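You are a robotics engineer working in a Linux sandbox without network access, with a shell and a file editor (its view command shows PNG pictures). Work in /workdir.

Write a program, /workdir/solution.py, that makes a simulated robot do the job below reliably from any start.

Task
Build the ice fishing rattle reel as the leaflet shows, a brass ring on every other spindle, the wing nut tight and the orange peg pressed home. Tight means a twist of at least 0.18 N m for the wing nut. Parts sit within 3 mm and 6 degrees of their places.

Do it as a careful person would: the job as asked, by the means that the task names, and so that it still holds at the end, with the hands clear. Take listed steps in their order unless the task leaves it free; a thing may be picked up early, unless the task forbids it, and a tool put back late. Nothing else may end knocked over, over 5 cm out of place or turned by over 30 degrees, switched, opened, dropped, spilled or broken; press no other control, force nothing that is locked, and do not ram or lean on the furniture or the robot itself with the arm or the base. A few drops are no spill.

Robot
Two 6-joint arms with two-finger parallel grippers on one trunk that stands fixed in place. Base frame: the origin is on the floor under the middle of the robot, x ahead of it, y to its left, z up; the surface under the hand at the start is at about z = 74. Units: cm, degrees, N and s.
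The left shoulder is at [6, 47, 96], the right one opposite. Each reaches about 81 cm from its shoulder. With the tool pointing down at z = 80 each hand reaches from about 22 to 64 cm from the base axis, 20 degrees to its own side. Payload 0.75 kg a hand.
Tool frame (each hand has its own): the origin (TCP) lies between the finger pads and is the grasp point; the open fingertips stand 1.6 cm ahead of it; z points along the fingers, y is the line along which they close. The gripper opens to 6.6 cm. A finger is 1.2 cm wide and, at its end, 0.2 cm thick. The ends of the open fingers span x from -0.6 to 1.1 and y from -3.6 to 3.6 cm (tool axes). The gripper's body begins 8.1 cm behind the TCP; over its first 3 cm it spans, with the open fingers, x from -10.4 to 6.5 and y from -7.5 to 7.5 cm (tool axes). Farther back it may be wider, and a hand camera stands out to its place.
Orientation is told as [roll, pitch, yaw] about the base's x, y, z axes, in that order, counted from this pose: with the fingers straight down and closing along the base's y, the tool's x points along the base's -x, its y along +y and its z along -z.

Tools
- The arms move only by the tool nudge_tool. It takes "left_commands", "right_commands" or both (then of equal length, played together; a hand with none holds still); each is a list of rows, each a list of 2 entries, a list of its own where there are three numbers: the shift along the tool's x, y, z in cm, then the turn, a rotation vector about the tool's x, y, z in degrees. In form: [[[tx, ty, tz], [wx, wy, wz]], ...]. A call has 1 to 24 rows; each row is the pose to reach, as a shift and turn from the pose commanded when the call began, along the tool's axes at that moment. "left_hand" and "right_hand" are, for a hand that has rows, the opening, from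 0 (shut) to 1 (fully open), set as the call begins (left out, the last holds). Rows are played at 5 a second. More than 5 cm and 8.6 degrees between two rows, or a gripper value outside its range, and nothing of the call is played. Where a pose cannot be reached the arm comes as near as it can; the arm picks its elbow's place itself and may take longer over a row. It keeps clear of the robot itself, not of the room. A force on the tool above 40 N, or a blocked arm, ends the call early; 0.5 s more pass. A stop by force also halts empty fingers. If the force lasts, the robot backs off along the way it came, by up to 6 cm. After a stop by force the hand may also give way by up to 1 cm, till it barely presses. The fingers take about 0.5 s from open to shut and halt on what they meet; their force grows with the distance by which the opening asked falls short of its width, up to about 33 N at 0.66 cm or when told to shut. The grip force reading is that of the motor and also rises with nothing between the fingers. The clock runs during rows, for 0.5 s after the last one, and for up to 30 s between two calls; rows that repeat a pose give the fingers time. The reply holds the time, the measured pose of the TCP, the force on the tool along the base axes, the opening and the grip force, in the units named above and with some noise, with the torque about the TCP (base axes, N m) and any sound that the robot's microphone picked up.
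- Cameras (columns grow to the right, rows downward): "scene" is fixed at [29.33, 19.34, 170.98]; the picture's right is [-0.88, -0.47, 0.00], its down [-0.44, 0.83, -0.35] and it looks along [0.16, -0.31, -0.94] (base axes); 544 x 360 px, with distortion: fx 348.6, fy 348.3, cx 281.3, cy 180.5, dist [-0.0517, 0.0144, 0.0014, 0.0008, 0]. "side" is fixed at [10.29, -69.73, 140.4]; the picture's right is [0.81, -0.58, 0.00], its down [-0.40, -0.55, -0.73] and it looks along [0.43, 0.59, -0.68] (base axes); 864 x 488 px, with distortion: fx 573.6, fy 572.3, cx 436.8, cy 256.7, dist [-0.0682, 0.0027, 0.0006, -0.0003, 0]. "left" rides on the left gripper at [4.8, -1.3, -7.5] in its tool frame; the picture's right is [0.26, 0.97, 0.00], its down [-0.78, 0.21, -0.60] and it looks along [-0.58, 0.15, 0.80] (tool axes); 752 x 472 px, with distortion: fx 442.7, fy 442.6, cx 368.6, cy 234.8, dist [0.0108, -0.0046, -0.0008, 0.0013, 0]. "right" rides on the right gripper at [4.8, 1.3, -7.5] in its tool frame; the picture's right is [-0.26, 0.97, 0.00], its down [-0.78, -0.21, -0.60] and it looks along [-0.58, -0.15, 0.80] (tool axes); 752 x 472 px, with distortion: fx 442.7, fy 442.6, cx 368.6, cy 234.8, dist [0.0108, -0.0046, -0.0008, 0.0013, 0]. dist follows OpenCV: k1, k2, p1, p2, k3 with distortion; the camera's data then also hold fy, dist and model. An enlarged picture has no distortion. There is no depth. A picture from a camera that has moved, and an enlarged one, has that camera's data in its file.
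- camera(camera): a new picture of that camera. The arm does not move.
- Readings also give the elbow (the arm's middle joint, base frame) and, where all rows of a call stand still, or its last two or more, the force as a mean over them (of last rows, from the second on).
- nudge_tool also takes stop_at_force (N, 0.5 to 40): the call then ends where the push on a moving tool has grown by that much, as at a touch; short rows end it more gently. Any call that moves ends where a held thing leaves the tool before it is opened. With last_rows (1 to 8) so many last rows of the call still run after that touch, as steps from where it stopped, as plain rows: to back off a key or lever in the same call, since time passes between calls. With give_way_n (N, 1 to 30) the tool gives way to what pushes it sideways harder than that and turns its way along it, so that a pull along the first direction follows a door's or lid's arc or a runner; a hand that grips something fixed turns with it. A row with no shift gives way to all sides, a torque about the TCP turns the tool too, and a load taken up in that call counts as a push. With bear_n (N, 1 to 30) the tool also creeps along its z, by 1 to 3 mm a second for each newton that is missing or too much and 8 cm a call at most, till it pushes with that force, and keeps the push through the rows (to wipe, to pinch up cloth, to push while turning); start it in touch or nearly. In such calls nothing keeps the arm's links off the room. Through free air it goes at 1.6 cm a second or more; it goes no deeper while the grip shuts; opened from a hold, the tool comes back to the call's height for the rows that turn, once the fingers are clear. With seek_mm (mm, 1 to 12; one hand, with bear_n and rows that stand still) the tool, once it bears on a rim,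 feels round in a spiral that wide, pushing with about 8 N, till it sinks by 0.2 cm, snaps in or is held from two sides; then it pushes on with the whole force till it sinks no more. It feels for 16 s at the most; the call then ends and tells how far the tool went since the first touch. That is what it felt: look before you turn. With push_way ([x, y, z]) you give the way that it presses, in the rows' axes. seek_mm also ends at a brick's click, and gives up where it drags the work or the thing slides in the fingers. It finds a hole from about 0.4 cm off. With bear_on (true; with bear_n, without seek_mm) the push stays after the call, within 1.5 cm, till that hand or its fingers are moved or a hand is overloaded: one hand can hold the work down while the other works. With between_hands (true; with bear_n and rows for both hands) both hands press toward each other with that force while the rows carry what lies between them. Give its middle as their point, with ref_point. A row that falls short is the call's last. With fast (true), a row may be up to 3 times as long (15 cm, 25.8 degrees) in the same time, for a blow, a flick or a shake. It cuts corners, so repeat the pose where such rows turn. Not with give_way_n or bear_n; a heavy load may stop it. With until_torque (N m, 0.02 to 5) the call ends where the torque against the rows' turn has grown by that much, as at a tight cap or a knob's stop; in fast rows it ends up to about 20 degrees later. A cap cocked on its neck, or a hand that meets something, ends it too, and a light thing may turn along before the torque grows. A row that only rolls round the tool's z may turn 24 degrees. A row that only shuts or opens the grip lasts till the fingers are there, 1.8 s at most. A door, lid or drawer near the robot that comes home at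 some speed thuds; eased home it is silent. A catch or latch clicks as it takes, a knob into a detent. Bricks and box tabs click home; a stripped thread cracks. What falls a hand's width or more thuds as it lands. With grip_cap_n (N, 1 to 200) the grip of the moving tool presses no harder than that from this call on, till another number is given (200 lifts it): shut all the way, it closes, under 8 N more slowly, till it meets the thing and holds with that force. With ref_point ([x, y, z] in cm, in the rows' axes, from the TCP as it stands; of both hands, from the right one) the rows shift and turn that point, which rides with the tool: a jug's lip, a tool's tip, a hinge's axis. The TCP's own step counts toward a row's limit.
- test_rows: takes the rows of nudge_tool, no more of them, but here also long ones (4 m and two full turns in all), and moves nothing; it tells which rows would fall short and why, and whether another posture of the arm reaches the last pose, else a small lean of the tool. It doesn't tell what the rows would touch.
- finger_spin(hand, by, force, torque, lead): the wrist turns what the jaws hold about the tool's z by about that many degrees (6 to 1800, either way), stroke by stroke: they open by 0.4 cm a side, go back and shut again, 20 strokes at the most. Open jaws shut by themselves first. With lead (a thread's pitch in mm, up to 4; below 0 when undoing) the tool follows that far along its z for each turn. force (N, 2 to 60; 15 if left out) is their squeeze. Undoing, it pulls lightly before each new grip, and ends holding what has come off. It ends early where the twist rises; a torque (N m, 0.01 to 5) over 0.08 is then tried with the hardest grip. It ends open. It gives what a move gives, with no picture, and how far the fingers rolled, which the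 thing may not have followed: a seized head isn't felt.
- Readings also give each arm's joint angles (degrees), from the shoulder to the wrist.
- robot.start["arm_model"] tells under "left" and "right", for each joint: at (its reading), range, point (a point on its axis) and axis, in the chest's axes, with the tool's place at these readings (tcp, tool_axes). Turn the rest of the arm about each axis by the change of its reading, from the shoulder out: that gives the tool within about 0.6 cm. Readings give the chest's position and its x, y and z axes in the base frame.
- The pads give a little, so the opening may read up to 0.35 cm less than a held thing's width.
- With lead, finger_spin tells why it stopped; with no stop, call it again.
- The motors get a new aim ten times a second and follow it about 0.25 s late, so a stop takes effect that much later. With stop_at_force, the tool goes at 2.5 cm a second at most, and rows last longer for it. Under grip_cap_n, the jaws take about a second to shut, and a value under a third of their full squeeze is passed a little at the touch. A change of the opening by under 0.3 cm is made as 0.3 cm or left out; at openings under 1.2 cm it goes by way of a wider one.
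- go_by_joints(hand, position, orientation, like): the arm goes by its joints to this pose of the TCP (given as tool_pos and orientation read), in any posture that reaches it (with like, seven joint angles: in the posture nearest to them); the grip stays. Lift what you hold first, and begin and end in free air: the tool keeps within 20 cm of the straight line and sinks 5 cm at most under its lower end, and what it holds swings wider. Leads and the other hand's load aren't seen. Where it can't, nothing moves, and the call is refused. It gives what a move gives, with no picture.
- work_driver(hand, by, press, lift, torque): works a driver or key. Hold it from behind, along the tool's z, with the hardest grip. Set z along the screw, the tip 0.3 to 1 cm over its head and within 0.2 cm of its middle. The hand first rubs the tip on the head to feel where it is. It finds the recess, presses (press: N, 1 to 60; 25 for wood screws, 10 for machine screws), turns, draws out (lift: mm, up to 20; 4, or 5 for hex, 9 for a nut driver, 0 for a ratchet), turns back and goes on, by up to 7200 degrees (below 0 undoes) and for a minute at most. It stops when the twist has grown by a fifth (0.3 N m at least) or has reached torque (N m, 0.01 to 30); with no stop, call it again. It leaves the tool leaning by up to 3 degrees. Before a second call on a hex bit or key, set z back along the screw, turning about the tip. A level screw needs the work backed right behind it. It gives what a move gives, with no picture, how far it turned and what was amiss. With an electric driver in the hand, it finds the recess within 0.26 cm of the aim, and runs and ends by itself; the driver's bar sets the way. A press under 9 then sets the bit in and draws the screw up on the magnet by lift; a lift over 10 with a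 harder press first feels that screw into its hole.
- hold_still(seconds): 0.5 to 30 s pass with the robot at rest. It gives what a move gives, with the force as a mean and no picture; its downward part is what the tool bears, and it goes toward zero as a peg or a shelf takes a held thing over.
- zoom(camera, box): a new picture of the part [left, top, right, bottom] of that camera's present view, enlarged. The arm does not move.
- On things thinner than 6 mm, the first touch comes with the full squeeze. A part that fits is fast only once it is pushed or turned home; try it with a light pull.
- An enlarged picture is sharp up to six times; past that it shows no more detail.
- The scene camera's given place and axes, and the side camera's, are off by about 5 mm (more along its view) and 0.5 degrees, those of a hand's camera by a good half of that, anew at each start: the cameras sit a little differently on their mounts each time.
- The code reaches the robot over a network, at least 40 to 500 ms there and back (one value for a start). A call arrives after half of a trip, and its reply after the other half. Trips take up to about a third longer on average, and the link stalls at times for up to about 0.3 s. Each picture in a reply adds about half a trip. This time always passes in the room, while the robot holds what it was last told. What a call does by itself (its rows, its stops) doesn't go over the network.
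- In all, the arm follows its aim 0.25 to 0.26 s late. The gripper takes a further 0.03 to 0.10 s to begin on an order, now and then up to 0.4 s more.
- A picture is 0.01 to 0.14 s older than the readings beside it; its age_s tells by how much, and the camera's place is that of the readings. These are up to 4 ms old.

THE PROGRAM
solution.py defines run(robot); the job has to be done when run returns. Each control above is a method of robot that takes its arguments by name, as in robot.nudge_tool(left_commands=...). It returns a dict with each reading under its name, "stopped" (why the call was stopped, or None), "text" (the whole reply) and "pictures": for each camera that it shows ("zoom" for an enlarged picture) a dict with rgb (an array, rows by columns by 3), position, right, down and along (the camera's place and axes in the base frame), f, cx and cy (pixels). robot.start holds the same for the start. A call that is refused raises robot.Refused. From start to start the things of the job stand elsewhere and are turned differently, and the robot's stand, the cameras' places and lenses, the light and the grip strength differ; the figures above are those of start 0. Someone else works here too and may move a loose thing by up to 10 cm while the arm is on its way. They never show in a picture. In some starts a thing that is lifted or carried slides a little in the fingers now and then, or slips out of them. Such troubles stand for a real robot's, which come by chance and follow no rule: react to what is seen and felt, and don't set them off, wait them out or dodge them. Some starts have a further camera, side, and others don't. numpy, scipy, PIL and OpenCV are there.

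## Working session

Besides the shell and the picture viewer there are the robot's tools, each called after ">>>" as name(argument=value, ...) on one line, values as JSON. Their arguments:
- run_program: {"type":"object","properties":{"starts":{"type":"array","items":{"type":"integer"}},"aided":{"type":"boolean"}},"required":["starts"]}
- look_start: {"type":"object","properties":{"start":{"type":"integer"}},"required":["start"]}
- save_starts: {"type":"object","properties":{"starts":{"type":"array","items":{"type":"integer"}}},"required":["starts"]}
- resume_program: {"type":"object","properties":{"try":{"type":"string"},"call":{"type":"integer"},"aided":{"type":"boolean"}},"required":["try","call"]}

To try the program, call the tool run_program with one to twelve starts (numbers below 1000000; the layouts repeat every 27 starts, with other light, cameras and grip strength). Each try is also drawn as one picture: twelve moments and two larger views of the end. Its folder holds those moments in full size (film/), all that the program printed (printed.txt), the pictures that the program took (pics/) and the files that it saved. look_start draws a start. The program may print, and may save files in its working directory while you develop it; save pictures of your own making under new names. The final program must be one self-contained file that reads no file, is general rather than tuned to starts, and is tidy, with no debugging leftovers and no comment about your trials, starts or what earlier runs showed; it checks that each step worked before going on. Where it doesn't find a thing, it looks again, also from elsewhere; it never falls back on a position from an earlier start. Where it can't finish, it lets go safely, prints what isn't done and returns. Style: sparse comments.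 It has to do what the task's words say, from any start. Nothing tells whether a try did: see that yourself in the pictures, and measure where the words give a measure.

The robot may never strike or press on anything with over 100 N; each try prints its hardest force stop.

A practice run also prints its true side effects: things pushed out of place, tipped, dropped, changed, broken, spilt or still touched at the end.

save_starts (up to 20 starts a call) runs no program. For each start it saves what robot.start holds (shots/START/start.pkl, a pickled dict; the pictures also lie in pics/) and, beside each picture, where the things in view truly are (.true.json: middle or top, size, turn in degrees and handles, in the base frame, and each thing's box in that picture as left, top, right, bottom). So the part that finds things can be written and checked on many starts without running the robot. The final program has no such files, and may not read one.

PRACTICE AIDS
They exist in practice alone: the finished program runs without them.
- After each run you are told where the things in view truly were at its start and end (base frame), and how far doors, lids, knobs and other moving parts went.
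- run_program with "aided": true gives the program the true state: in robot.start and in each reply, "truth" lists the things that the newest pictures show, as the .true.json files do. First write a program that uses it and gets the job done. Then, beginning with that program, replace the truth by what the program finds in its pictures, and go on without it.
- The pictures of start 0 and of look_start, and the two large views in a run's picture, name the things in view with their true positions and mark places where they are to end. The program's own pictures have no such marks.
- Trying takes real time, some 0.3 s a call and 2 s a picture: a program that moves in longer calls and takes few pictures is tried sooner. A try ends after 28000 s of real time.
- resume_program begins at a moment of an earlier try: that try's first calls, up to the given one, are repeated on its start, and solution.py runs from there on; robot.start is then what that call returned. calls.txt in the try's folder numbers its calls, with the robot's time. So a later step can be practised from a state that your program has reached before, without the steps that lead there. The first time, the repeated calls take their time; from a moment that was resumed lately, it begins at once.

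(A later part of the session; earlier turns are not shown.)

```bash
cd /workdir && cat src/70_moves.py src/75_hunt.py
```

```text
# ---------------------------------------------------------------- picking and placing

class Worker(Surveyor):
    def __init__(self, robot):
        super().__init__(robot)
        self.busy = self.helper = None
        self.tried = []
        self.far_camera = Frame(self.belief, None, np.eye(4), np.zeros(6))

    def dislike(self, thing, arm, hold):
        """A cost for taking a thing much as it was taken before."""
        R = (thing.at() @ hold.T)[:3, :3]
        return sum(1.2 for t, a, old in self.tried if t is thing and a is arm and np.linalg.norm(logm(old.T @ R)) < .3)

    def travel(self, arm, goal, opening=None):
        if opening and opening > arm.width + .5 and arm.tip()[2] < FLOOR - 1:
            arm.glide(aloft(arm.at()), 2.5)
        here = arm.at()
        if np.linalg.norm((here - goal)[:2, 3]) < 1 and np.abs(arm.joints(goal) - arm.q).max() < 30 * DEG:
            return arm.glide(goal, 2.5, opening=opening)
        hang = max(arm.hang(here), arm.hang(goal))
        for rise in (0, 5, 10):
            up, above = (aloft(T, hang) for T in (here, goal))
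            start, end = (arm.joints(T) for T in (up, above))
            swing = arm.arc(start, end, FLOOR + hang + rise)
            if not self.leaflet or min(clearance(self.leaflet.at(), arm.at(q), FULL_OPENING) for q in swing) > 1:
                break
        self.belief.loosen(arm.slots, arm.DOUBT * .04)
        arm.follow(arm.line(here, up, 2.5) + swing + arm.line(above, goal, 2.5), opening)

    def park(self, arm):
        self.travel(arm, pose([26, 52 * arm.sign, 102], facing(20 * DEG * arm.sign, 0)))

    def dismiss(self):
        if self.helper:
            self.park(self.helper)
        self.helper = None

    def use(self, arm):
        if arm is not self.busy:
            self.dismiss()
            if self.busy:
                self.park(self.busy)
        self.busy = arm

    def nearest_arm(self, place):
        return min(self.arms, key=lambda arm: np.linalg.norm(place - arm.shoulder))

    def face(self, arm, target, distance, turn, tilt, thing=None):
        """Points the hand's camera at a place, from where the thing shows well; tells whether there is such a view."""
        self.use(arm)
        around, radial, q = Obstacles(self, target), bearing(target - arm.shoulder), arm.q
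        views = [(viewpoint(target, radial + turn + a, t, distance), .5 * a * a + 3 * (t - tilt) ** 2)
                 for a in np.arange(-4, 5) * 20 * DEG for t in TILTS]
        views = sorted(((cost + strain(arm, T, aloft(T)), k, T) for k, (T, cost) in enumerate(views)))
        best = np.inf, None
        for cost, _, T in views:
            if cost >= best[0]:
                break
            cost += around.cost(T, FULL_OPENING)
            if cost < best[0]:
                arm.q = arm.joints(T)
                hidden = over(3, self.shown(arm.first, arm.camera, thing)) if thing else 0
                best = min(best, (cost + hidden, T), key=lambda view: view[0])
        arm.q = q
        if best[0] < np.inf:
            self.travel(arm, best[1], opening=FULL_OPENING)
        return best[0] < np.inf

    def inspect(self, arm, target, distance, things, turn=0., tilt=15 * DEG):
        """Looks at these things from where the first of them shows well."""
        return self.see(arm, *things) if self.face(arm, target, distance, turn, tilt, things[0]) else [False] * len(things)

    def verify(self, thing):
        """Takes a close look at where a thing is thought to be."""
        middle, distance = apply(thing.at(), thing.shape.skin.mean(0)), 28 if thing in self.holders else 22
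        return any(self.inspect(self.nearest_arm(middle), middle, distance, thing.hosts()[:2], turn)[0] for turn in (.7, -.7))

    def post(self, place):
        """The idle arm goes to where its camera looks across at this place."""
        arm = self.helper = next(a for a in self.arms if a is not self.busy)
        way, distance = bearing(place - arm.shoulder), np.linalg.norm((place - arm.shoulder)[:2])
        radius = np.clip(distance - 28, 25, 36)
        tilt = np.arctan2(distance - radius + 8, 103 - place[2]) - 33 * DEG
        self.travel(arm, pose(arm.shoulder + radius * heading(way) + 2 * UP, facing(way, tilt)), opening=FULL_OPENING)

    def watch_from_afar(self, things):
        """The idle arm sees how these things stand to each other."""
        if not self.helper:
            self.post(np.mean([t.place() for t in things], axis=0))
        self.far_camera.put(self.helper.camera, np.eye(4), spread(.15, .15, .3, .3))
        return self.read(self.snapshot(self.helper, things), self.far_camera, things)

    def pick(self, thing, way, lift=1.6):
        arm, hold = way.arm, way.hold
        wide, bias = min(hold.width + hold.room, FULL_OPENING), np.zeros(3)
        self.use(arm)
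        self.tried.append((thing, arm, (thing.at() @ hold.T)[:3, :3]))
        view = backed(thing.at() @ hold.T, stand_off(thing))
        self.travel(arm, view, opening=FULL_OPENING if thing.name in ('disc', 'reel arm') else wide)
        if not self.see(arm, thing)[0]:
            self.dismiss()
            if not self.inspect(arm, thing.place(), 22, thing.hosts()[:2], tilt=0)[0]:
                raise Trouble(f'the {thing.name} is not where it was', thing)
            self.travel(arm, backed(thing.at() @ hold.T, stand_off(thing)), opening=wide)
        for _ in range(3):
            T = shifted(thing.at() @ hold.T, bias - hold.sink * UP)
            near = backed(T, 2)
            arm.follow(arm.line(arm.at(), near, 1.5) + arm.line(near, T, .5), opening=wide, free=False)
            miss = arm.tip() - apply(thing.at() @ hold.T, FINGERTIP)
            miss[2] += np.clip(-miss[2], 0, hold.sink)
            TRACE('note', '  land', miss, level=1 if np.linalg.norm(miss) > .25 else 1.2)
            if np.linalg.norm(miss) < .25:
                break
            bias -= .5 * miss.clip(-.4, .4)
        if np.linalg.norm(miss) > .6:
            raise Trouble(f'the fingers did not get to the {thing.name}')
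        held = inv(arm.at()) @ thing.at()
        arm.grip(0)
        TRACE('note', '  gripped', thing.name, arm.width, offset(inv(hold.T), held)[:3], level=1.2)
        if abs(arm.width - hold.width + .15) > .4:
            raise Trouble(f'the fingers did not close on the {thing.name}', thing)
        held[1, 3] -= apply(held @ hold.T, FINGERTIP)[1]
        on_reel = self.base in thing.hosts()[1:]
        thing.put(arm, held, spread(.15, .12, 3, 3 if thing.period else 0))
        arm.load = thing
        arm.glide(shifted(arm.at(), lift * UP), .5, free=False)
        if on_reel:
            self.jostle()

    def look_in_hand(self, arm, marks=()):
        """Finds the held part anew, and with it what it is to go on; tells which of them were found."""
        part = arm.load
        part.loosen(spread(.15, .15, 2.5, 1.5 if part.period else 0))
        found = self.see(arm, part, *marks)
        return [found[0] or self.see(arm, part)[0], *found[1:]]

    def lower(self, arm, seat, height, step, bias=0., **options):
        """Brings the held part to a height over its seat; gives where its foot then is, from that point."""
        goal = seat.at() @ at_height(height)
        arm.glide(shifted(goal, bias) @ inv(arm.load.local()), step, **options)
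        miss = arm.load.place() - goal[:3, 3]
        TRACE('note', f'  lower {height:.2f}', miss, level=1.2)
        return miss

    def hover(self, arm, seat, entry, marks, twice=False):
        """Brings the held part over its seat, and sees how the two stand to each other."""
        part = arm.load
        self.travel(arm, seat.at() @ at_height(entry + 2.2) @ inv(part.local()))
        held, *found = self.look_in_hand(arm, marks)
        if not held:
            raise Trouble(f'the {part.name} is not held as it was', part)
        TRACE('note', '  doubt', part.name, round(self.belief.doubt(seat, part), 3), found, level=1)
        seen = any(f and seat.parent in mark.hosts() for f, mark in zip(found, marks))
        if twice or not seen or self.belief.doubt(seat, part) > .1:
            if not seen:
                self.jostle()
            found = self.watch_from_afar([part, *marks])[1:]
            if not (seen or any(f and seat.parent in mark.hosts() for f, mark in zip(found, marks))):
                raise Trouble(f'the {seat.parent.name} is not where it was', seat.parent)
            TRACE('note', '  doubt far', round(self.belief.doubt(seat, part), 3), level=1)

    def line_up(self, arm, seat, height):
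        """Stops with the held part just over its seat; gives the aim's correction with which that came right."""
        bias = np.zeros(3)
        for _ in range(4):
            miss = self.lower(arm, seat, height, .5, bias)
            bias -= .4 * miss * [1, 1, 0]
            if np.linalg.norm(miss[:2]) < .17:
                break
            self.lower(arm, seat, height + 1.2, .6, free=False)
        return bias

    def enter(self, arm, seat, entry, depth, marks):
        """Starts the held part into or onto its seat; pressing down pushes outward, so it aims a little inward."""
        part, inward = arm.load, -heading(bearing(seat.place() - arm.shoulder))
        limit = depth - (.25 if part.name == 'peg' else .42)
        for attempt in range(4):
            self.hover(arm, seat, entry, marks, part.name == 'disc' or attempt > 0)
            bias = self.line_up(arm, seat, entry + .5) + .08 * inward
            short = self.lower(arm, seat, entry - depth, .3, bias, free=False)[2]
            TRACE('note', '  enter', part.name, attempt, round(short, 2), level=1)
            if short < limit or self.feel(arm, seat, entry - depth, bias, inward, limit):
                return
            self.lower(arm, seat, entry + 1.6, .6, free=False)
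        raise Trouble(f'the {part.name} did not go on', part)

    def feel(self, arm, seat, height, bias, inward, limit):
        """Slides the part round on what it bears on; tells whether it sank to within the limit of this height."""
        part = arm.load
        here = start = shifted(seat.at() @ at_height(height), bias) @ inv(part.local())
        self.jostle()
        for angle in np.arange(5) * np.pi / 2:
            goal = shifted(start, .3 * inward + .6 * rz(angle) @ inward)
            arm.follow(arm.line(here, goal, .25), free=False)
            here, T = goal, inv(seat.at()) @ part.at()
            TRACE('note', '    feel', T[:3, 3] - height * UP, level=1)
            if T[2, 3] < height + limit:
                self.belief.update(seat, part, pose(T[2, 3] * UP, T[:3, :3]), np.diag([300., 300, 0, 0, 0, 0]))
                self.lower(arm, seat, height, .3, free=False)
                return True
        return False

    def jostle(self):
        """Whatever touches the reel may shift it and turn its cage."""
        self.base.loosen(spread(.15, 0, 0, 1))
        if self.cage:
            self.cage.loosen(spread(0, 0, .1, 2))

    def release(self, arm, parent, T, doubt, lie=STANDING):
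        part, arm.load = arm.load, None
        part.put(parent, T, doubt, lie)
        arm.grip(min(arm.width + 1.05, FULL_OPENING), rows=2)

    def set_down(self, arm, goal, lie):
        """Lays the held part on the bench."""
        part = arm.load
        self.dismiss()
        self.travel(arm, goal @ at_height(2.5) @ lie @ inv(part.local()))
        self.look_in_hand(arm)
        arm.glide(goal @ at_height(-.05) @ lie @ inv(part.local()), .5, free=False)
        T = part.at() @ inv(lie)
        self.release(arm, None, upright(*T[:2, 3], TABLE, yaw_of(T)), spread(.4, .02, .1, 5), lie)
        arm.glide(shifted(arm.at(), 2.5 * UP), .8, free=False)

    def shift(self, part, site, outlook=lambda double: 0, limit=np.inf):
        """Moves a part to a free place, if that and outlook, the cost of using it there, stay under the limit."""
        lies = part.kind.lies[:1 + (part.lying() or isinstance(part.parent, Arm))]
        ways = [(lie, turn, 2 * np.pi) for lie in lies if lie is not STANDING for turn in (90, -90, 55, -55, 125, -125)]
        ways += [(lie, 0, 0) for lie in lies if lie is STANDING]
        best, double = (np.inf, None, None, None), copy.copy(part)
        for (cost, _, spot), (lie, turn, period) in itertools.product(spots(self, part, site), ways):
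            double.parent, double.base, double.lie = None, spot @ pose(R=rz(turn * DEG)), lie
            cost += 5 * (lie is not lies[0])
            later = outlook(double) if cost + 2 < best[0] else np.inf
            if later < limit:
                way = plan(self, part, Target(double.base, lie, period))
                if way.cost + later < limit and cost + way.cost + 2 * later < best[0]:
                    best = cost + way.cost + 2 * later, way, double.base @ pose(R=rz(way.turn)), lie
                    TRACE('keep')
        _, way, goal, lie = best
        if way:
            TRACE('kept')
            TRACE('note', 'SHIFT', LOG['plan'], 'to', goal[:2, 3], 'standing' if lie is STANDING else 'lying')
            if not way.arm.load:
                self.pick(part, way)
            self.set_down(way.arm, goal, lie)
        return bool(way)

    def put_aside(self, arm):
        """Lays the held part on the bench, if need be just as it hangs."""
        part, T = arm.load, arm.at()
        if part is not self.base:
            if self.shift(part, self.base.at()):
                return
            spot = next(spot for _, bring, spot in spots(self, part, self.base.at()) if bring is arm)[:3, 3]
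            T = pose(spot + 10 * UP, facing(bearing(spot - arm.shoulder), 0))
            self.travel(arm, T)
        lowest = apply(T @ part.local(), part.shape.skin)[:, 2].min()
        arm.glide(shifted(T, (TABLE + .1 - lowest) * UP), .5, free=False)
        self.release(arm, None, part.at(), np.zeros(6))
        part.lose()

    def let_go(self):
        arm = self.busy
        if arm and arm.load:
            self.put_aside(arm)
        elif arm:
            arm.grip(min(arm.width + 1.5, FULL_OPENING))

    def carry_reel(self, site, way):
        """Carries the reel arm by its axle, just clear of what it passes over."""
        arm, base = way.arm, self.base
        self.pick(base, way)
        swing = arm.arc(arm.q, arm.joints(site @ at_height(1.6) @ inv(base.local())), 0)
        swept = cKDTree(np.vstack([apply(arm.at(q) @ base.local(), BOARD.skin)[:, :2] for q in swing]))
        passed = np.vstack([apply(t.at(), t.shape.skin) for t in self.things if base not in t.hosts()])
        lift = np.r_[passed[swept.query(passed[:, :2])[0] < 1.5, 2] - TABLE, 0].max() + 4
        start = arm.at()
        arm.glide(shifted(start, (lift - 1.6) * UP), .8)
        base.loosen(spread(.3, .3, 8, 3))
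        level = self.see(arm, base)[0] and lean(base.at()) < 11 * DEG
        TRACE('note', '  reel lifted: lean', round(lean(base.at()) / DEG, 1), level)
        if not level and sum(t is base for t, _, _ in self.tried) < 4:
            arm.glide(shifted(start, -1.6 * UP), .5, free=False)
            self.release(arm, None, upright(*base.place()[:2], TABLE, yaw_of(base.at())), spread(.8, .02, .1, 8))
            raise Trouble('the reel arm does not hang level', base)
        for _ in range(2):
            goal = site @ at_height(lift) @ inv(base.local())
            if np.abs(offset(arm.at(), goal)[3:]).max() > 6 * DEG or np.linalg.norm((arm.at() - goal)[:3, 3]) > 1:
                if strain(arm, goal) < np.inf:
                    arm.follow(arm.arc(arm.q, arm.joints(goal), arm.tip()[2] - .5))
                    base.loosen(spread(.3, .3, 4, 25))
                    self.see(arm, base)
            TRACE('note', '  reel in hand: lift', round(lift, 1), 'lean', round(lean(base.at()) / DEG, 1), base.place(), round(yaw_of(base.at()) / DEG))
        arm.glide(upright(*site[:3, 3], yaw_of(base.at())) @ inv(base.local()), .5, free=False)
        self.release(arm, None, upright(*base.place()[:2], TABLE, yaw_of(base.at())), spread(.5, .02, .1, 20))
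        arm.glide(shifted(arm.at(), 3 * UP), .8, free=False)




# ---------------------------------------------------------------- finding what has fallen

View = collections.namedtuple('View', 'picture T cover mask')
Lead = collections.namedtuple('Lead', 'share weight T')


class Veil:
    """Hides whatever shows on the marked pixels of a picture."""

    def __init__(self, picture, mask):
        self.picture, self.mask = picture, mask

    def hides(self, P, eye):
        return sample(self.mask, self.picture.pixel(P)[None])[0] > 0 if len(P) else np.zeros(0, bool)


def attitudes(part, step):
    """All attitudes in which a part can come to rest, about a step apart."""
    for tilt in spaced(0, np.pi / len(part.shape.flips), step):
        for azimuth in spaced(0, 2 * np.pi, step / max(np.sin(tilt), step / 6))[1:]:
            R = turn_onto(UP, rz(azimuth) @ ry(tilt) @ UP + 1e-6)
            if part.shape is not NUT:
                yield R
                continue
            for spin in spaced(0, np.pi, step)[1:]:
                if lean(part.nearest_lie(pose(R=R @ rz(spin)))[1]) < 32 * DEG:
                    yield R @ rz(spin)


class Hunter(Worker):
    def spot(self, view, camera, things):
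        """Looks for the lost ones of these things in a view from above; what was lost during the work gets a close look."""
        doubtful = [t for t in self.locate_lost(view, camera, things) if t.last is not None]
        TRACE('stock', self, view, camera, doubtful)
        refuted = [t for t in doubtful if not self.verify(t)]
        for thing in refuted:
            thing.mirages.append(thing.at())
            thing.hide()
        return refuted

    def comb(self, things):
        """Passes the hands' cameras over the bench till these things are found."""
        for arm, radius, angle in itertools.product(self.arms, (27, 42), (0, 35, 70)):
            if any(t.lost() for t in things):
                way = -arm.sign * angle * DEG
                self.use(arm)
                self.travel(arm, pose(arm.shoulder + radius * heading(way) + 6 * UP, facing(way, -10 * DEG)),
                            opening=FULL_OPENING)
                self.spot(*from_above(arm.picture(), arm.camera), self.things)

    def freeze(self, picture, arm):
        """Keeps a picture with its camera's pose, and marks the pixels at which the known things have their edges."""
        cover, T = self.cover(arm.camera), arm.camera.at()
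        mask = silhouette(picture, apply(inv(T) @ self.leaflet.at(), LEAFLET.points))
        for shape, S in cover.members:
            if shape in (FINGER, KNUCKLE):
                mask |= cv2.dilate(silhouette(picture, apply(S, shape.corners)), np.ones((11, 11)))
            else:
                P, D = picture.outline(shape, S, cover)
                strokes = picture.pixel(apply(S, np.stack([P - .2 * D, P + .2 * D], 1)))
                cv2.polylines(mask, list(strokes.round().astype('i4')), False, 1, 3)
        return View(picture, T, cover, mask)

    def hot_spots(self, views, part, place):
        """Points near a place at which the part could rest and all views show strange edges; each with the best view."""
        extent = np.ptp(part.shape.skin, axis=0) / 2
        step = max(.5, extent.max() / 6)
        P = np.array(list(itertools.product(*[np.arange(-10, 10, step)] * 2, np.arange(.4, 14, step)))) + [*place[:2], TABLE]
        known = cKDTree(np.vstack([apply(t.at(), t.shape.skin) for t in self.things]))
        P = P[np.minimum(known.query(P)[0], P[:, 2] - TABLE) < extent.max() + .5]
        heat, seen = np.zeros((2, len(views), len(P)))
        for k, (picture, T, cover, mask) in enumerate(views):
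            C = apply(inv(T), P)
            slope = np.linalg.norm(np.dstack([cv2.Sobel(picture.tone, -1, i, 1 - i) for i in (0, 1)]), axis=2) / 8
            strange = np.sqrt(np.clip(slope - 2 * picture.floor(), 0, 10)) * (1 - cv2.dilate(mask, np.ones((3, 3))))
            strange = cv2.GaussianBlur(strange.astype('f4'), (0, 0), .55 * extent.mean() * picture.f[0] / np.median(C[:, 2]))
            uv = picture.pixel(C)
            seen[k] = picture.shows(uv, 8) & ~cover.hides(C, np.zeros(3))
            heat[k] = strange[tuple(np.clip(uv, 0, picture.size - 1).astype(int).T[::-1])] * seen[k]
        score = np.sqrt(heat).sum(0) / (seen.sum(0) + .7) * (seen.sum(0) > 1)
        for _ in range(6):
            k = score.argmax()
            TRACE('note', '    hot', P[k], round(score[k], 2), heat[:, k], level=1.3)
            yield P[k], [views[i] for i in np.argsort(-heat[:, k]) if seen[i, k]]
            score *= np.linalg.norm(P - P[k], axis=1) > max(extent.max(), 1.5)

    def bear_out(self, part, T, views):
        """Draws a part from this pose onto the strange edges of all views; gives how well and how fully it meets them."""
        middle = pose(apply(T, part.shape.skin.mean(0)))
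        part.put(None, middle, spread(.5, .5, 10, 10), inv(middle) @ T)
        views = [(picture, camera, Group(cover, Veil(picture, mask))) for picture, camera, cover, mask in views]
        for picture, camera, cover in views:
            self.far_camera.put(None, camera, spread(.04, .04, .1, .1))
            share, found = match(picture, self.far_camera, part, part.shape, cover)
            if share > .4:
                part.belief.x = found[0]
                part.belief.update(self.far_camera, part, *found[1:])
            elif len(picture.outline(part.shape, inv(camera) @ part.at(), cover)[0]) > 80:
                break
        T = part.at()
        part.hide()
        shares, counts = np.array([picture.support(part.shape, inv(camera) @ T, cover) for picture, camera, cover in views]).T
        weights = np.minimum(counts / 80, 1)
        return Lead(shares @ weights / max(weights.sum(), 1.5), (shares - .35) @ counts, T)

    def deduce(self, views, part, place):
        """Finds a part, resting anyhow near a place, from the edges that nothing else accounts for."""
        middle, size = part.shape.skin.mean(0), np.ptp(part.shape.skin, axis=0).max() / 2
        turns, leads = list(attitudes(part, max(.5 / size, .15))), []
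        for spot, near in self.hot_spots(views, part, place):
            if not near or any(lead.share > .6 for lead in leads):
                break
            picture, camera, _, mask = near[0]
            target, reach = apply(inv(camera), spot), (.6 * size + .6)
            depths = spaced(-size / 2, size / 2, 6 / size) if size > 4 else [0]
            guesses = [pose(target + d * unit(target) - R @ middle, R) for d in depths for R in camera[:3, :3].T @ turns]
            found = picture.search(part.shape, guesses, Group(), reach * picture.f[0] / target[2], None, mask)
            leads += [self.bear_out(part, camera @ T, near + [v for v in views if v not in near]) for _, T in found[:6]]
        if part.shape is DISC:
            leads += [self.bear_out(part, lead.T @ pose(UP, np.diag([1, -1, -1])), views) for lead in leads if lead.share > .42]
        TRACE('leads', part, leads)
        leads = [lead for lead in leads if lead.share > .48 and apply(lead.T, part.shape.skin)[:, 2].min() > TABLE - .5]
        if leads:
            lie, T = part.nearest_lie(max(leads, key=lambda lead: lead.weight).T)
            part.put(None, T, spread(.15, .12, 4, 4), lie)
        return bool(leads)

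    def rummage(self, part, place, seats):
        """Looks at a place from several sides for a lost part, on one of these seats or resting anyhow."""
        arm, views = self.nearest_arm(place), []
        for turn, tilt in ((0, -10), (1.2, 10), (-1.2, 10)):
            if not self.face(arm, place, 27, turn, tilt * DEG):
                return False
            picture = arm.picture()
            self.read(picture, arm.camera, [t for t in self.things if np.linalg.norm(t.place() - place) < 20])
            for seat in seats:
                part.put(seat.parent, seat.T, spread(.12 if part.name == 'ring' else .06, .3, 3, 90 * bool(part.period)))
                if (self.shown(picture, arm.camera, part) > 1 and sight(picture, arm.camera, part, self.cover(arm.camera, part), .6)
                        and offset(seat.at(), part.at())[2] > -.25):
                    return True
                part.hide()
            views.append(self.freeze(picture, arm))
        TRACE('views', self, views, part, place)
        found = self.deduce(views, part, place)
        TRACE('deduced', views, part)
        return found

    def hunt(self, part, seats):
        """Searches where a lost part was last, and on everything that it may have fallen on."""
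        hosts = [(self.base, 0), (self.base, 12), (self.rack, 0), (self.tray, 5)] + [(disc, 0) for disc in self.parts['disc']]
        start, done = part.last[:3, 3], []
        places = [apply(host.at(), [x, 0, 0]) for host, x in hosts if not host.lost()] + [start]
        for place in sorted(places, key=lambda p: np.linalg.norm((p - start)[:2]) - 12 * (p is places[0])):
            place = np.r_[place[:2], TABLE + (7 if place is places[0] else 3)]
            if all(np.linalg.norm((place - other)[:2]) > 6 for other in done):
                done.append(place)
                if self.rummage(part, place, [seat for seat in seats if np.linalg.norm(seat.place() - place) < 13]):
                    return
```

```bash
cd /workdir && cat src/80_job.py | head -330
```

```text
# ---------------------------------------------------------------- the job

THREAD_START, NUT_SEAT, PITCH = 12.85, 12.1, .125

# The leaflet's steps; the seats are on the reel arm or on its first disc, the cage.
Step = collections.namedtuple('Step', 'name on_cage seats entry drops')
STEPS = [Step('spacer', False, [at_height(2)], 11, [0, 1, 2, 3]),
         Step('disc', False, [at_height(3.2)], 9.8, [.1, .6, 1.2]),
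         Step('sleeve', False, [at_height(5.6)], 7.4, [.1, 1, 2]),
         Step('spindle', True, [pose(hole + .1 * UP) for hole in HOLES], .9, [0]),
         Step('ring', True, [pose(hole + UP) for hole in HOLES[::2]], 4.6, [.3, 1, 2, 3]),
         Step('disc', True, [at_height(5.6)], 4.2, [0]),
         Step('washer', False, [at_height(11.2)], 1.8, [.7]),
         Step('collar', False, [at_height(11.6)], 1.4, [.7]),
         Step('wing nut', False, [at_height(THREAD_START)], .15, [0]),
         Step('peg', False, [pose((TAIL, 0, .6))], 1.4, [0])]


class Slot:
    def __init__(self, step, T):
        self.step, self.name, self.T, self.part = step, step.name, T, None


class Keeper(Hunter):
    """Keeps track of what is on the reel, and of the room around it."""

    def __init__(self, robot):
        super().__init__(robot)
        self.slots = [Slot(step, T) for step in STEPS for T in step.seats]
        self.suspect = None
        self.surveyed = self.calibrated = self.settled = self.audited = False

    def fitted(self, *names):
        return [slot.part for slot in self.slots if slot.part and (slot.name in names or not names)]

    def spare(self):
        """The parts that are in sight and not fitted."""
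        return [t for t in self.things if t not in self.fitted() + self.holders and not t.lost()]

    def open_slots(self):
        """Those of the first step that is not done."""
        empty = [slot for slot in self.slots if not slot.part]
        return [slot for slot in empty if slot.step is empty[0].step]

    def seat(self, slot):
        return Seat(self.cage if slot.step.on_cage else self.base, slot.T)

    def seated(self, part, slot):
        T = inv(self.seat(slot).at()) @ part.at()
        return np.linalg.norm(T[:2, 3]) < .35 and T[2, 3] < (1.25 if part.name == 'peg' else .22) and lean(T) < 5 * DEG

    def fill(self, slot, part):
        slot.part = part
        self.cage = self.cage or (part if part.name == 'disc' else None)

    def vacate(self, part):
        for slot in self.slots:
            slot.part = None if slot.part is part else slot.part

    def seats_for(self, part):
        """The free seats on which a lost part may be."""
        seats = [self.seat(slot) for slot in self.open_slots() if slot.name == part.name]
        if part.name == 'ring' and self.cage:
            seats = [Seat(self.cage, pose(hole + UP)) for hole in HOLES]
        if part.name == 'wing nut' and seats:
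            seats += [Seat(self.base, at_height(NUT_SEAT + z)) for z in (.4, 0)]
        seats += [part.home] * bool(part.home)
        if part.name == 'spindle':
            leans = [pose(R=expm(a * DEG * heading(k * 2 * np.pi / n))) for a, n in ((9, 6), (17, 12)) for k in range(n)]
            seats += [Seat(seat.parent, seat.T @ at_height(.5) @ T @ at_height(-.4)) for seat in seats for T in leans]
        return [seat for seat in seats if all(np.linalg.norm(seat.place() - t.place()) > 1 for t in self.parts[part.name])]

    def survey(self):
        """Empties the hand and finds out where everything is."""
        self.let_go()
        self.use(None)
        before = {t: t.at() for t in self.things}
        overview = self.overview()
        doubtful = self.take_stock(*overview)
        if self.suspect and self.suspect not in doubtful and np.linalg.norm(self.suspect.place() - before[self.suspect][:3, 3]) < 1:
            doubtful.append(self.suspect)
        refuted = self.spot(*overview, self.things)
        for thing in doubtful:
            if not thing.lost() and not self.verify(thing) and not self.may_be_hidden(thing):
                thing.lose()
                self.vacate(thing)
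                refuted.append(thing)
        for _ in range(2):
            refuted = refuted and self.spot(*overview, refuted)
        self.comb(self.holders)
        if self.base.lost():
            raise Trouble('the reel arm is not to be seen')
        if np.abs(offset(before[self.base], self.base.at()) * [1, 1, 0, 0, 0, 10]).max() > 1.5:
            self.settled = False
        if self.cage:
            self.cage.loosen(spread(0, 0, .1, 6))
        for part in self.loose():
            if part.lost() and part.last is not None and part not in self.holders:
                self.hunt(part, self.seats_for(part))
        self.comb(self.things)
        for part, slot in itertools.product(self.spare(), self.open_slots()):
            if part.name == slot.name and self.base in part.hosts() and self.seated(part, slot):
                self.fill(slot, part)
        self.surveyed, self.audited, self.suspect = True, False, None

    def may_be_hidden(self, thing):
        """A fallen disc may lie on a holder."""
        return thing in self.holders and any(disc.lost() or disc in self.spare() and disc.raised() for disc in self.parts['disc'])

    def calibrate(self):
        """Each arm looks at the reel arm from two sides, which tells how its joints err."""
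        for arm in sorted(self.arms, key=lambda arm: arm is self.nearest_arm(self.base.place())):
            for turn, tilt in ((.8, 0), (-.8, 25)):
                if not self.inspect(arm, apply(self.base.at(), [4, 0, 4]), 28, [self.base], turn, tilt * DEG)[0]:
                    raise Trouble('the reel arm is not where it was', self.base)
        self.calibrated = True

    def audit(self):
        """Makes sure, while the cage is open, that every spindle and ring is still in its place."""
        slots = [slot for slot in self.slots if slot.part and slot.name in ('spindle', 'ring')]
        doubts = dict.fromkeys(slots if len(self.fitted('disc')) == 1 else [], 0)
        arm = self.nearest_arm(self.base.place())
        for turn, tilt in ((0, 15), (1.1, 20), (-1.1, 20), (0, -10)):
            if not doubts:
                break
            for slot in doubts:
                slot.part.loosen(spread(.02, .08, 1.5, 0))
            found = self.inspect(arm, self.cage.place() + 3 * UP, 24, [self.cage] + [s.part for s in doubts], turn, tilt * DEG)
            for slot, seen in zip(list(doubts), found[1:]):
                doubts[slot] += seen or self.shown(arm.first, arm.camera, slot.part) > 1.5
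                if seen and self.seated(slot.part, slot):
                    del doubts[slot]
            TRACE('note', '  audit', [(s.name, n) for s, n in doubts.items()], level=1)
        for slot, count in doubts.items():
            if count > 1:
                part, slot.part = slot.part, None
                if self.seated(part, slot):
                    part.lose()
                raise Trouble(f'a {part.name} has left its place')
        self.audited = True

    def strays(self):
        """Loose parts that have come to rest on the reel."""
        return [t for t in self.spare() if t.parent is None and t.raised()
                and gaps(apply(t.at(), t.shape.skin), self.whole(self.base), self.base.at()).min() < .8]

    def clear(self):
        """Takes a fallen part off the reel, and before it any spindle that keeps the fingers from it."""
        stray = max(self.strays(), key=lambda t: t.place()[2] + 9 * (t.name == 'disc'))
        near = sorted(self.fitted('spindle'), key=lambda t: gaps(apply(t.at(), t.shape.skin), stray.shape, stray.at()).min())
        self.audited = False
        for part in [stray] + near[:3 * (len(self.fitted('disc')) == 1)]:
            try:
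                if self.shift(part, self.base.at()):
                    return
            finally:
                if self.base not in part.hosts():
                    self.vacate(part)
        raise Trouble(f'the fallen {stray.name} cannot be reached', stray)

    def outlook(self, part, site):
        """Gives the cost of using a part from where a double of it lies, once the reel stands at the site."""
        scene = dict(but=[part, self.base, *self.fitted()], more=[(FINISHED, site)])
        if part.name == 'peg':
            return prospects(self, part, Target(site @ STEPS[-1].seats[0], entry=STEPS[-1].entry), **scene)
        return functools.partial(easiest_pick, self, **scene)

    def choose_site(self):
        """Where to build the reel: what cannot be moved stays within reach, and an arm can bring the peg."""
        spare, peg = [t for t in self.spare() if self.base not in t.hosts()], self.parts['peg'][0]
        stuck = functools.cache(lambda t: t.parent is not None or easiest_pick(self, t, spare) == np.inf)
        movable = [t for t in spare if not stuck(t)]
        but = [self.base, *self.fitted(), *spare]
        ease = functools.cache(lambda t, *arms: easiest_pick(self, t, but, arms=arms or None))
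        best, tried = (np.inf, self.base.at()), []
        for cost, site in sites(self):
            if cost + 1 > best[0] or len(tried) > 80:
                break
            if any(np.linalg.norm(offset(site, other) * [1, 1, 0, 0, 0, 9]) < 2 for other in tried):
                continue
            tried.append(site)
            more = [(FINISHED, site)]
            if peg in spare:
                puts = easiest_puts(self, peg, Target(site @ STEPS[-1].seats[0], entry=STEPS[-1].entry), but, more)
                cost += min(put + min(ease(peg, arm) / 2, DETOUR) for arm, put in puts.items())
            for t in spare:
                if cost < best[0] and stuck(t) and ease(t) < np.inf and gaps(t.place(), FINISHED, site) < 14:
                    cost += .8 * over(easiest_pick(self, t, but, more), ease(t))
            if cost < best[0] and (self.stands_at(site) or plan(self, self.base, Target(site, period=2 * np.pi), movable).arm):
                best = cost, site
        TRACE('note', 'SITE', best[1][:2, 3], round(yaw_of(best[1]) / DEG), 'from', self.base.place()[:2], round(yaw_of(self.base.at()) / DEG), 'cost %.1f' % best[0], 'tried', len(tried))
        return best[1], movable

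    def stands_at(self, site):
        return np.abs(offset(site, self.base.at())).max() < .05

    def settle_reel(self):
        site, movable = self.choose_site()
        stays = self.stands_at(site)
        for part in movable:
            gap = gaps(apply(part.at(), part.shape.skin), FINISHED, site).min()
            if gap < 12:
                outlook = self.outlook(part, site)
                if gap < 1.2 and not stays or outlook(part) > easiest_pick(self, part) + 3 + DETOUR * (part.name == 'peg'):
                    self.shift(part, site, lambda double: min(outlook(double), 30))
        if not stays:
            way = plan(self, self.base, Target(site, period=2 * np.pi))
            others = [apply(t.at(), t.shape.skin) for t in self.things if self.base not in t.hosts()]
            if not way.arm or gaps(np.vstack(others), BOARD, site).min() < .6:
                raise Trouble('the reel arm cannot be moved')
            self.carry_reel(site, way)
            self.jostle()
            if not self.verify(self.base):
                raise Trouble('the reel arm is not where it was put', self.base)
        self.settled, self.audited = True, False


class Builder(Keeper):
    def __init__(self, robot):
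        super().__init__(robot)
        self.tight = self.home = False

    def next_task(self):
        for due, task in ((not self.surveyed, self.survey), (not self.calibrated, self.calibrate),
                          (self.strays(), self.clear), (self.wedged(), self.straighten),
                          (not self.settled and not self.tight, self.settle_reel), (not self.audited, self.audit),
                          (self.fitted('wing nut') and not self.tight, self.screw_down),
                          (self.open_slots(), self.mount), (not self.home, self.push_home)):
            if due:
                return task

    def undone(self):
        left = collections.Counter(slot.name for slot in self.slots if not slot.part)
        return ([f'{name} ({count} to fit)' for name, count in left.items()]
                + ['tightening the wing nut'] * (not self.tight) + ['pressing the peg home'] * (not self.home))

    def build(self):
        for arm in self.arms:
            self.find_fingers(arm, arm.first)
            self.park(arm)
        self.work()

    def work(self):
        best, patience = -1, 0
        while task := self.next_task():
            if len(self.fitted()) + self.tight > best:
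                best, patience = len(self.fitted()) + self.tight, 30
            if patience <= 0:
                raise Trouble('too many attempts have failed')
            patience -= 1
            try:
                TRACE('check', self, task)
                task()
            except Trouble as trouble:
                print(f'{trouble}; looking again')
                self.surveyed, self.suspect = False, trouble.suspect or self.suspect
                for arm in self.arms:
                    self.belief.loosen(arm.slots, arm.DOUBT * .1)
        self.use(None)

    def marks(self, slot):
        """The things by which a seat is found."""
        discs, spindles, place = self.fitted('disc'), self.fitted('spindle'), self.seat(slot).place()
        return {'ring': discs + [t for t in spindles if np.linalg.norm((t.place() - place)[:2]) < 1],
                'disc': discs + [self.base] + spindles, 'peg': [self.base]}.get(slot.name, discs[-1:] + [self.base])

    def choose(self):
        """The plan, the part, its slot and the target to go on with."""
        slots = self.open_slots()
        step, parts = slots[0].step, [t for t in self.spare() if t.name == slots[0].name]
        if not parts:
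            raise Trouble(f'no {step.name} is to be seen')
        arm = self.nearest_arm(parts[0].place())
        parts.sort(key=lambda t: np.linalg.norm(t.place() - (arm.shoulder if t.parent is self.rack else self.base.place())))
        slots.sort(key=lambda slot: -np.linalg.norm(self.seat(slot).place() - arm.shoulder))
        ways = [(part, part.lie @ flip, slot) for part in parts[:3] for slot in slots[:2]
                for flip in part.shape.flips[:1 + part.lying()]]
        best = None
        for part, part.lie, slot in ways:
            target = Target(self.seat(slot).at(), STANDING, part.period if step.on_cage else 0, step.entry, step.drops)
            way = plan(self, part, target)
            if not best or way.cost < best[0].cost:
                best = way, part, slot, target, part.lie
                TRACE('keep')
            if way.cost < 3:
                break
        TRACE('kept')
        way, part, slot, target, part.lie = best
        return way, part, slot, target

    def mount(self):
        """Puts the next part on."""
        way, part, slot, target = self.choose()
        if way.cost > DETOUR and self.shift(part, self.base.at(), prospects(self, part, target), way.cost - 2):
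            return
        if not way.arm:
            self.settled = False
            raise Trouble(f'there is no way to put the {part.name} on', part)
        arm, step, marks = way.arm, slot.step, self.marks(slot)
        seat = Seat(self.seat(slot).parent, slot.T @ pose(R=rz(way.turn)))
        TRACE('note', 'MOUNT', LOG['plan'], level=1)
        self.use(arm)
        shoulder = arm.shoulder * [1, -1, 1]
        if part.name == 'disc' and np.linalg.norm(part.place() - shoulder) > np.linalg.norm(seat.place() - shoulder):
            self.post(seat.place() + step.entry * UP)
        self.pick(part, way)
        if part.name == 'wing nut':
            self.start_nut(arm, seat, marks)
        else:
            self.enter(arm, seat, step.entry, min(step.entry - way.drop + .05, .85), marks)
        if part.name == 'peg':
            self.press(arm, 14)
        elif step.entry - way.drop > 1:
            self.slide_down(arm, seat, step, way.drop)
        self.leave(arm, slot, seat)

    def wedged(self):
        """Spindles that stand askew in a hole of the cage, each with that hole's slot."""
        return [(part, slot) for part in self.spare() for slot in self.open_slots()
                if part.name == slot.name == 'spindle' and part.parent is self.cage
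                and np.linalg.norm(part.place() - self.seat(slot).place()) < .8]

    def straighten(self):
        """Stands a wedged spindle up and lowers it; pulled at, it would take the disc along."""
        part, slot = self.wedged()[0]
        seat = Seat(self.cage, slot.T @ pose(R=rz(yaw_of(part.local()))))
        way, height = plan(self, part, Target(seat.at(), period=2 * np.pi)), offset(seat.at(), part.at())[2]
        if not way.arm:
            raise Trouble('the wedged spindle cannot be reached', part)
        self.pick(part, way, lift=0)
```

```bash
cd /workdir && cat src/80_job.py | tail -n +331; cat src/90_run.py; cat exp_thin.py; cat exp_full.py
```

```text
        self.lower(way.arm, seat, height, .3, free=False)
        self.lower(way.arm, seat, -.05, .3, free=False)
        self.leave(way.arm, slot, seat)

    def leave(self, arm, slot, seat):
        """Lets the held part go on its seat, and sees that it is down."""
        part = arm.load
        self.release(arm, seat.parent, seat.T, spread(.04, .3, 1.5, 3 if part.period else 0))
        self.jostle()
        self.dismiss()
        height = self.confirm(arm, part, slot)
        self.fill(slot, part)
        self.home = part.name == 'peg' and arm.snapped and height < .25
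        self.audited = all(slot.name != 'disc' for slot in self.open_slots())

    def slide_down(self, arm, seat, step, height):
        """Lowers a part that has entered; the second disc is rocked if it does not take the spindles at once."""
        if step.entry - height > 2.5:
            self.lower(arm, seat, height + 1.4, .8, free=False)
        for turn in (0, 4, -4, 0):
            short = self.lower(arm, Seat(seat, pose(R=rz(turn * DEG))), height, .4, free=False)[2]
            if short < .27 or not (step.name == 'disc' and step.on_cage):
                return
        raise Trouble('the disc does not go onto the spindles')

    def confirm(self, arm, part, slot):
        """Sees that the part is down on its seat, and gives how high over it."""
        seat, seen = self.seat(slot), False
        for turn, tilt in ((0, 20), (.9, 30), (-.9, 30)):
            if self.inspect(arm, seat.place() + UP, 20, [part, *self.marks(slot)], turn, tilt * DEG)[0]:
                height = offset(seat.at(), part.at())[2]
                TRACE('note', '  seated', part.name, offset(seat.at(), part.at())[:3], round(lean(inv(seat.at()) @ part.at()) / DEG, 1), level=1)
                seen = height > -.25
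                if seen and self.seated(part, slot):
                    return height
                part.loosen(spread(.03, .2, 1.5, 0))
        if not seen:
            part.lose()
            self.vacate(part)
        raise Trouble(f'the {part.name} is not down on its seat', part)

    def start_nut(self, arm, seat, marks):
        """Sets the nut on the axle's tip so lightly that the thread takes it."""
        for _ in range(5):
            self.hover(arm, seat, .15, marks)
            bias = self.line_up(arm, seat, .7)
            self.lower(arm, seat, -.2, .3, bias, free=False)
            self.jostle()
            self.look_in_hand(arm, marks)
            miss = arm.load.place() - seat.place()
            TRACE('note', '  nut start', miss, level=1)
            if np.linalg.norm(miss[:2]) < .1 and miss[2] < .15:
                seat.T = upright(0, 0, THREAD_START, yaw_of(inv(self.base.at()) @ arm.load.at()))
                return
            self.lower(arm, seat, 1.6, .5, free=False)
        raise Trouble('the wing nut did not take the thread')

    def press(self, arm, most):
        """Pushes down, harder and harder, till something snaps home."""
        arm.snapped, q = False, arm.aimed()
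        for force in np.arange(3, most + 1, 1.5):
            stopped = arm.play([q + arm.springs(-force * UP)] * 3)
            TRACE('note', '  press', force, arm.reply[arm.side + '_wrist_force'][2], arm.snapped, level=1)
            if stopped or arm.snapped:
                break
        if not stopped:
            arm.play([q + arm.springs(-force / 2 * UP)] * 2)

    def push_home(self):
        """Presses on the peg's head with the shut fingers."""
        slot = self.slots[-1]
        peg, head = slot.part, apply(slot.part.at(), PEG.high * UP)
        arm = self.nearest_arm(head)
        around, radial = Obstacles(self, head, [peg]), bearing(head - arm.shoulder)
        attitudes = [(facing(radial + a, t), abs(np.sin(t))) for t in TILTS for a in np.arange(-6, 7) * SPIN]
        pushes = [pose(head + .5 * slant * UP - R @ FINGERTIP, R) for R, slant in attitudes]
        push = inv(peg.at()) @ min(pushes, key=lambda T: strain(arm, T, aloft(T)) + around.cost(T, 0) + 9 * (1 + T[2, 2]))
        self.use(arm)
        self.travel(arm, backed(peg.at() @ push, 5), opening=FULL_OPENING / 2)
        if not self.see(arm, peg, self.base)[0]:
            raise Trouble('the peg is not where it was', peg)
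        T = peg.at() @ push
        arm.glide(shifted(T, 1.2 * UP), .8, opening=0)
        arm.glide(shifted(T, -.2 * UP), .4, free=False)
        self.press(arm, 30)
        arm.glide(shifted(T, 3 * UP), .8, free=False)
        peg.loosen(spread(.02, .4, 1, 0))
        self.jostle()
        self.home = self.confirm(arm, peg, slot) < .25

    def watch_nut(self, arm, nut):
        """Gives the nut's height on the axle."""
        disc = self.fitted('disc')[-1]
        self.base.loosen(spread(.25, 0, 0, 2))
        self.cage.loosen(spread(0, 0, .1, 6))
        nut.loosen(spread(.02, .12, 1, 10))
        if not (np.linalg.norm(arm.tip() - nut.place()) < 3 and all(self.see(arm, nut, disc))):
            if not any(all(self.inspect(arm, nut.place(), 18, [nut, disc], turn)) for turn in (0, .9)):
                nut.loosen(spread(0, .2, 0, 60))
                raise Trouble('the wing nut is not where it was', nut)
        TRACE('note', '  nut at', nut.local()[:3, 3], 'base', self.base.place()[:2], level=1)
        return nut.local()[2, 3]

    def grip_nut(self, arm, nut, bias, force):
        """Takes the nut from above between its wings and leans on it, so that the reel cannot turn along."""
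        goal = apply(self.base.at(), (nut.local()[2, 3] + .35) * UP)
        for _ in range(4):
            q = arm.joints(pose(goal + bias + 1.6 * UP, facing(yaw_of(nut.at()), 0)))
            q[5] = wrap(q[5] + 75 * DEG, np.pi) - 75 * DEG
            above = shifted(arm.at(q), UP)
            if np.linalg.norm(arm.tip() - goal) > 2.5:
                self.travel(arm, shifted(above, 2 * UP), opening=5.6)
            high = arm.joints(above)
            arm.follow([np.r_[high[:5], arm.q[5]], high] + arm.line(above, arm.at(q), .4), opening=5.6)
            miss = apply(arm.at(), 1.6 * UP) - goal
            bias -= .5 * miss
            TRACE('note', '    land', miss, level=1.2)
            if abs(miss[2]) < .3 and np.linalg.norm(miss[:2]) < .35:
                break
        q, push = arm.aimed(), arm.springs(-force * UP)
        arm.play([q] * 4 + [q + push / 2, q + push], 0)
        if not 1.25 < arm.width < 1.85:
            nut.loosen(spread(0, .2, 0, 60))
            raise Trouble('the fingers did not close on the wing nut', nut)
        return push

    def tighten(self, arm):
        """Turns in small steps till the wrist reads a safe margin over the twist that is asked for."""
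        twists = [0.] * 7
        while arm.q[5] < 140 * DEG and len(twists) < 44:
            if arm.roll((6 if twists[-1] < .25 else 4) * DEG, 2 * DEG):
                return False
            twists.append(arm.reply[arm.side + '_ft_torque'][2])
            if twists[-1] > .46 or min(twists[-2:]) > .36 or min(twists[-7:]) > .28:
                TRACE('note', '  tight', twists[7:], level=1)
                return True
        TRACE('note', '  not tight', twists[7:], level=1)
        return False

    def screw_down(self):
        nut = self.fitted('wing nut')[0]
        arm, bias, seated = self.nearest_arm(nut.place()), np.zeros(3), False
        if np.linalg.norm((nut.place() - arm.shoulder)[:2]) > 57.5:
            raise Trouble('the reel stands too far away for turning the nut')
        self.use(arm)
        for stroke in range(30):
            if stroke % 3 == 0 or seated:
                seated &= self.watch_nut(arm, nut) < NUT_SEAT + .25
            push, start = self.grip_nut(arm, nut, bias, 10 if seated else 8), arm.q[5]
            tight = seated and self.tighten(arm)
            if seated:
                arm.roll(-2 * DEG, 2 * DEG)
            else:
                seated = bool(arm.roll(100 * DEG - start, 12 * DEG, until_torque=.14))
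            turn = arm.q[5] - start
            TRACE('note', '  stroke', stroke, round(turn / DEG), arm.width, arm.reply[arm.side + '_ft_torque'][2], seated, level=1.2)
            height = max(NUT_SEAT, nut.local()[2, 3] - PITCH * turn / (2 * np.pi))
            nut.put(self.base, upright(0, 0, height, yaw_of(nut.local()) - turn + 25 * DEG * seated),
                    spread(.02, .1, 1, 20 if seated else 6))
            if arm.aim is not None:
                arm.play([arm.aimed() - push / 2, arm.aimed() - push])
            if seated or stroke % 3 == 2:
                arm.grip(5.6, rows=2)
            if tight and self.watch_nut(arm, nut) < NUT_SEAT + .2:
                self.tight = True
                return self.find_tail()
        raise Trouble('the wing nut did not come tight')

    def find_tail(self):
        """The reel may have turned along with the nut."""
        for thing in (self.base, self.cage, *self.fitted('wing nut')):
            thing.loosen(spread(0, 0, 0, 20))
        for turn in (.6, -.6):
            tail = apply(self.base.at(), [11, 0, 2])
            if not self.inspect(self.nearest_arm(tail), tail, 28, [self.base], turn, 0)[0]:
                raise Trouble('the reel has turned', self.base)
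            TRACE('note', '  tail', round(yaw_of(self.base.at()) / DEG, 1), round(self.belief.P[self.base.slots[5], self.base.slots[5]] ** .5 / DEG, 2), level=1)


def run(robot):
    builder = Builder(robot)
    try:
        builder.build()
        print('The rattle reel is built.')
    except Exception as trouble:
        TRACE('crash', trouble)
        print(f'Stopped: {trouble}. Not done: ' + ', '.join(builder.undone()) + '.')
            builder.let_go()
            builder.use(None)

def RESUME(robot):
    b=Builder(robot)
    for arm in b.arms: b.find_fingers(arm,arm.first);b.park(arm)
    b.survey();b.calibrate();LOG['keep']=40
    rng=np.random.default_rng(int(abs(b.arms[0].first.T[0,3])*1e5))
    for k in range(14):
        part=b.parts[['washer','collar'][k%2]][0]
        try:
            if not b.surveyed: b.survey()
            around=Obstacles(b,part.place(),[part]);want=rng.choice([0,10,20,28,35,41,-20,-30,-40])
            ways=[(pick_cost(a,part,h,around)+.2*abs(np.arccos(-h.T[2,2])/DEG-abs(want))+3*rng.random(),a,h) for h in holds(part) if h.sink and h.room>1 for a in [b.nearest_arm(part.place())]]
            c,arm,hold=min(ways,key=lambda w:w[0]);on=part.parent is not None
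            b.pick(part,Plan(0,arm,hold,0,0));w=arm.width
            arm.glide(shifted(arm.at(),4*UP));ok=b.look_in_hand(arm)
            x=offset(inv(hold.T),part.local())
            print('TRUE',part.name[:3],'tray' if on else 'bench','tilt %.0f'%(np.arccos(-hold.T[2,2])/DEG),w,ok[0],x[:3],(x[3:5]/DEG).round(0))
            b.shift(part,b.base.at())
        except Trouble as t:
            print('TRUE fail',t,'tilt %.0f'%(np.arccos(-hold.T[2,2])/DEG),arm.width);b.surveyed=False;b.suspect=t.suspect
final_run = run
def run(robot):
    import traceback
    log = open('log.txt', 'w'); out = sys.stdout; brief = []
    class Tee:
        def write(s, x): log.write(x); log.flush(); brief.append(x)
        def flush(s): pass
    sys.stdout = Tee(); robot = Counting(robot)
    try:
        RESUME(robot) if 'RESUME' in globals() else final_run(robot)
    except Exception:
        print('CRASH', traceback.format_exc()[-900:])
    finally:
        sys.stdout = out
    pickle.dump({k: LOG[k] for k in ('move', 'seen')}, open('LOG.pkl', 'wb'))
    text = ''.join(brief); lines = text.split('\n')
    keep = [l for l in lines if any(w in l for w in ('looking again', 'Stopped', 'built', 'thud', 'crack', 'tight', 'TRUE'))]
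    print('\n'.join(l[:LOG.get("wide",150)] for l in keep[-LOG.get('keep',8):]), text[text.index('CRASH'):] if 'CRASH' in text else '', f't {LOG.get("t", 0):.0f} calls {robot.n} pics {LOG["n"]}')
```

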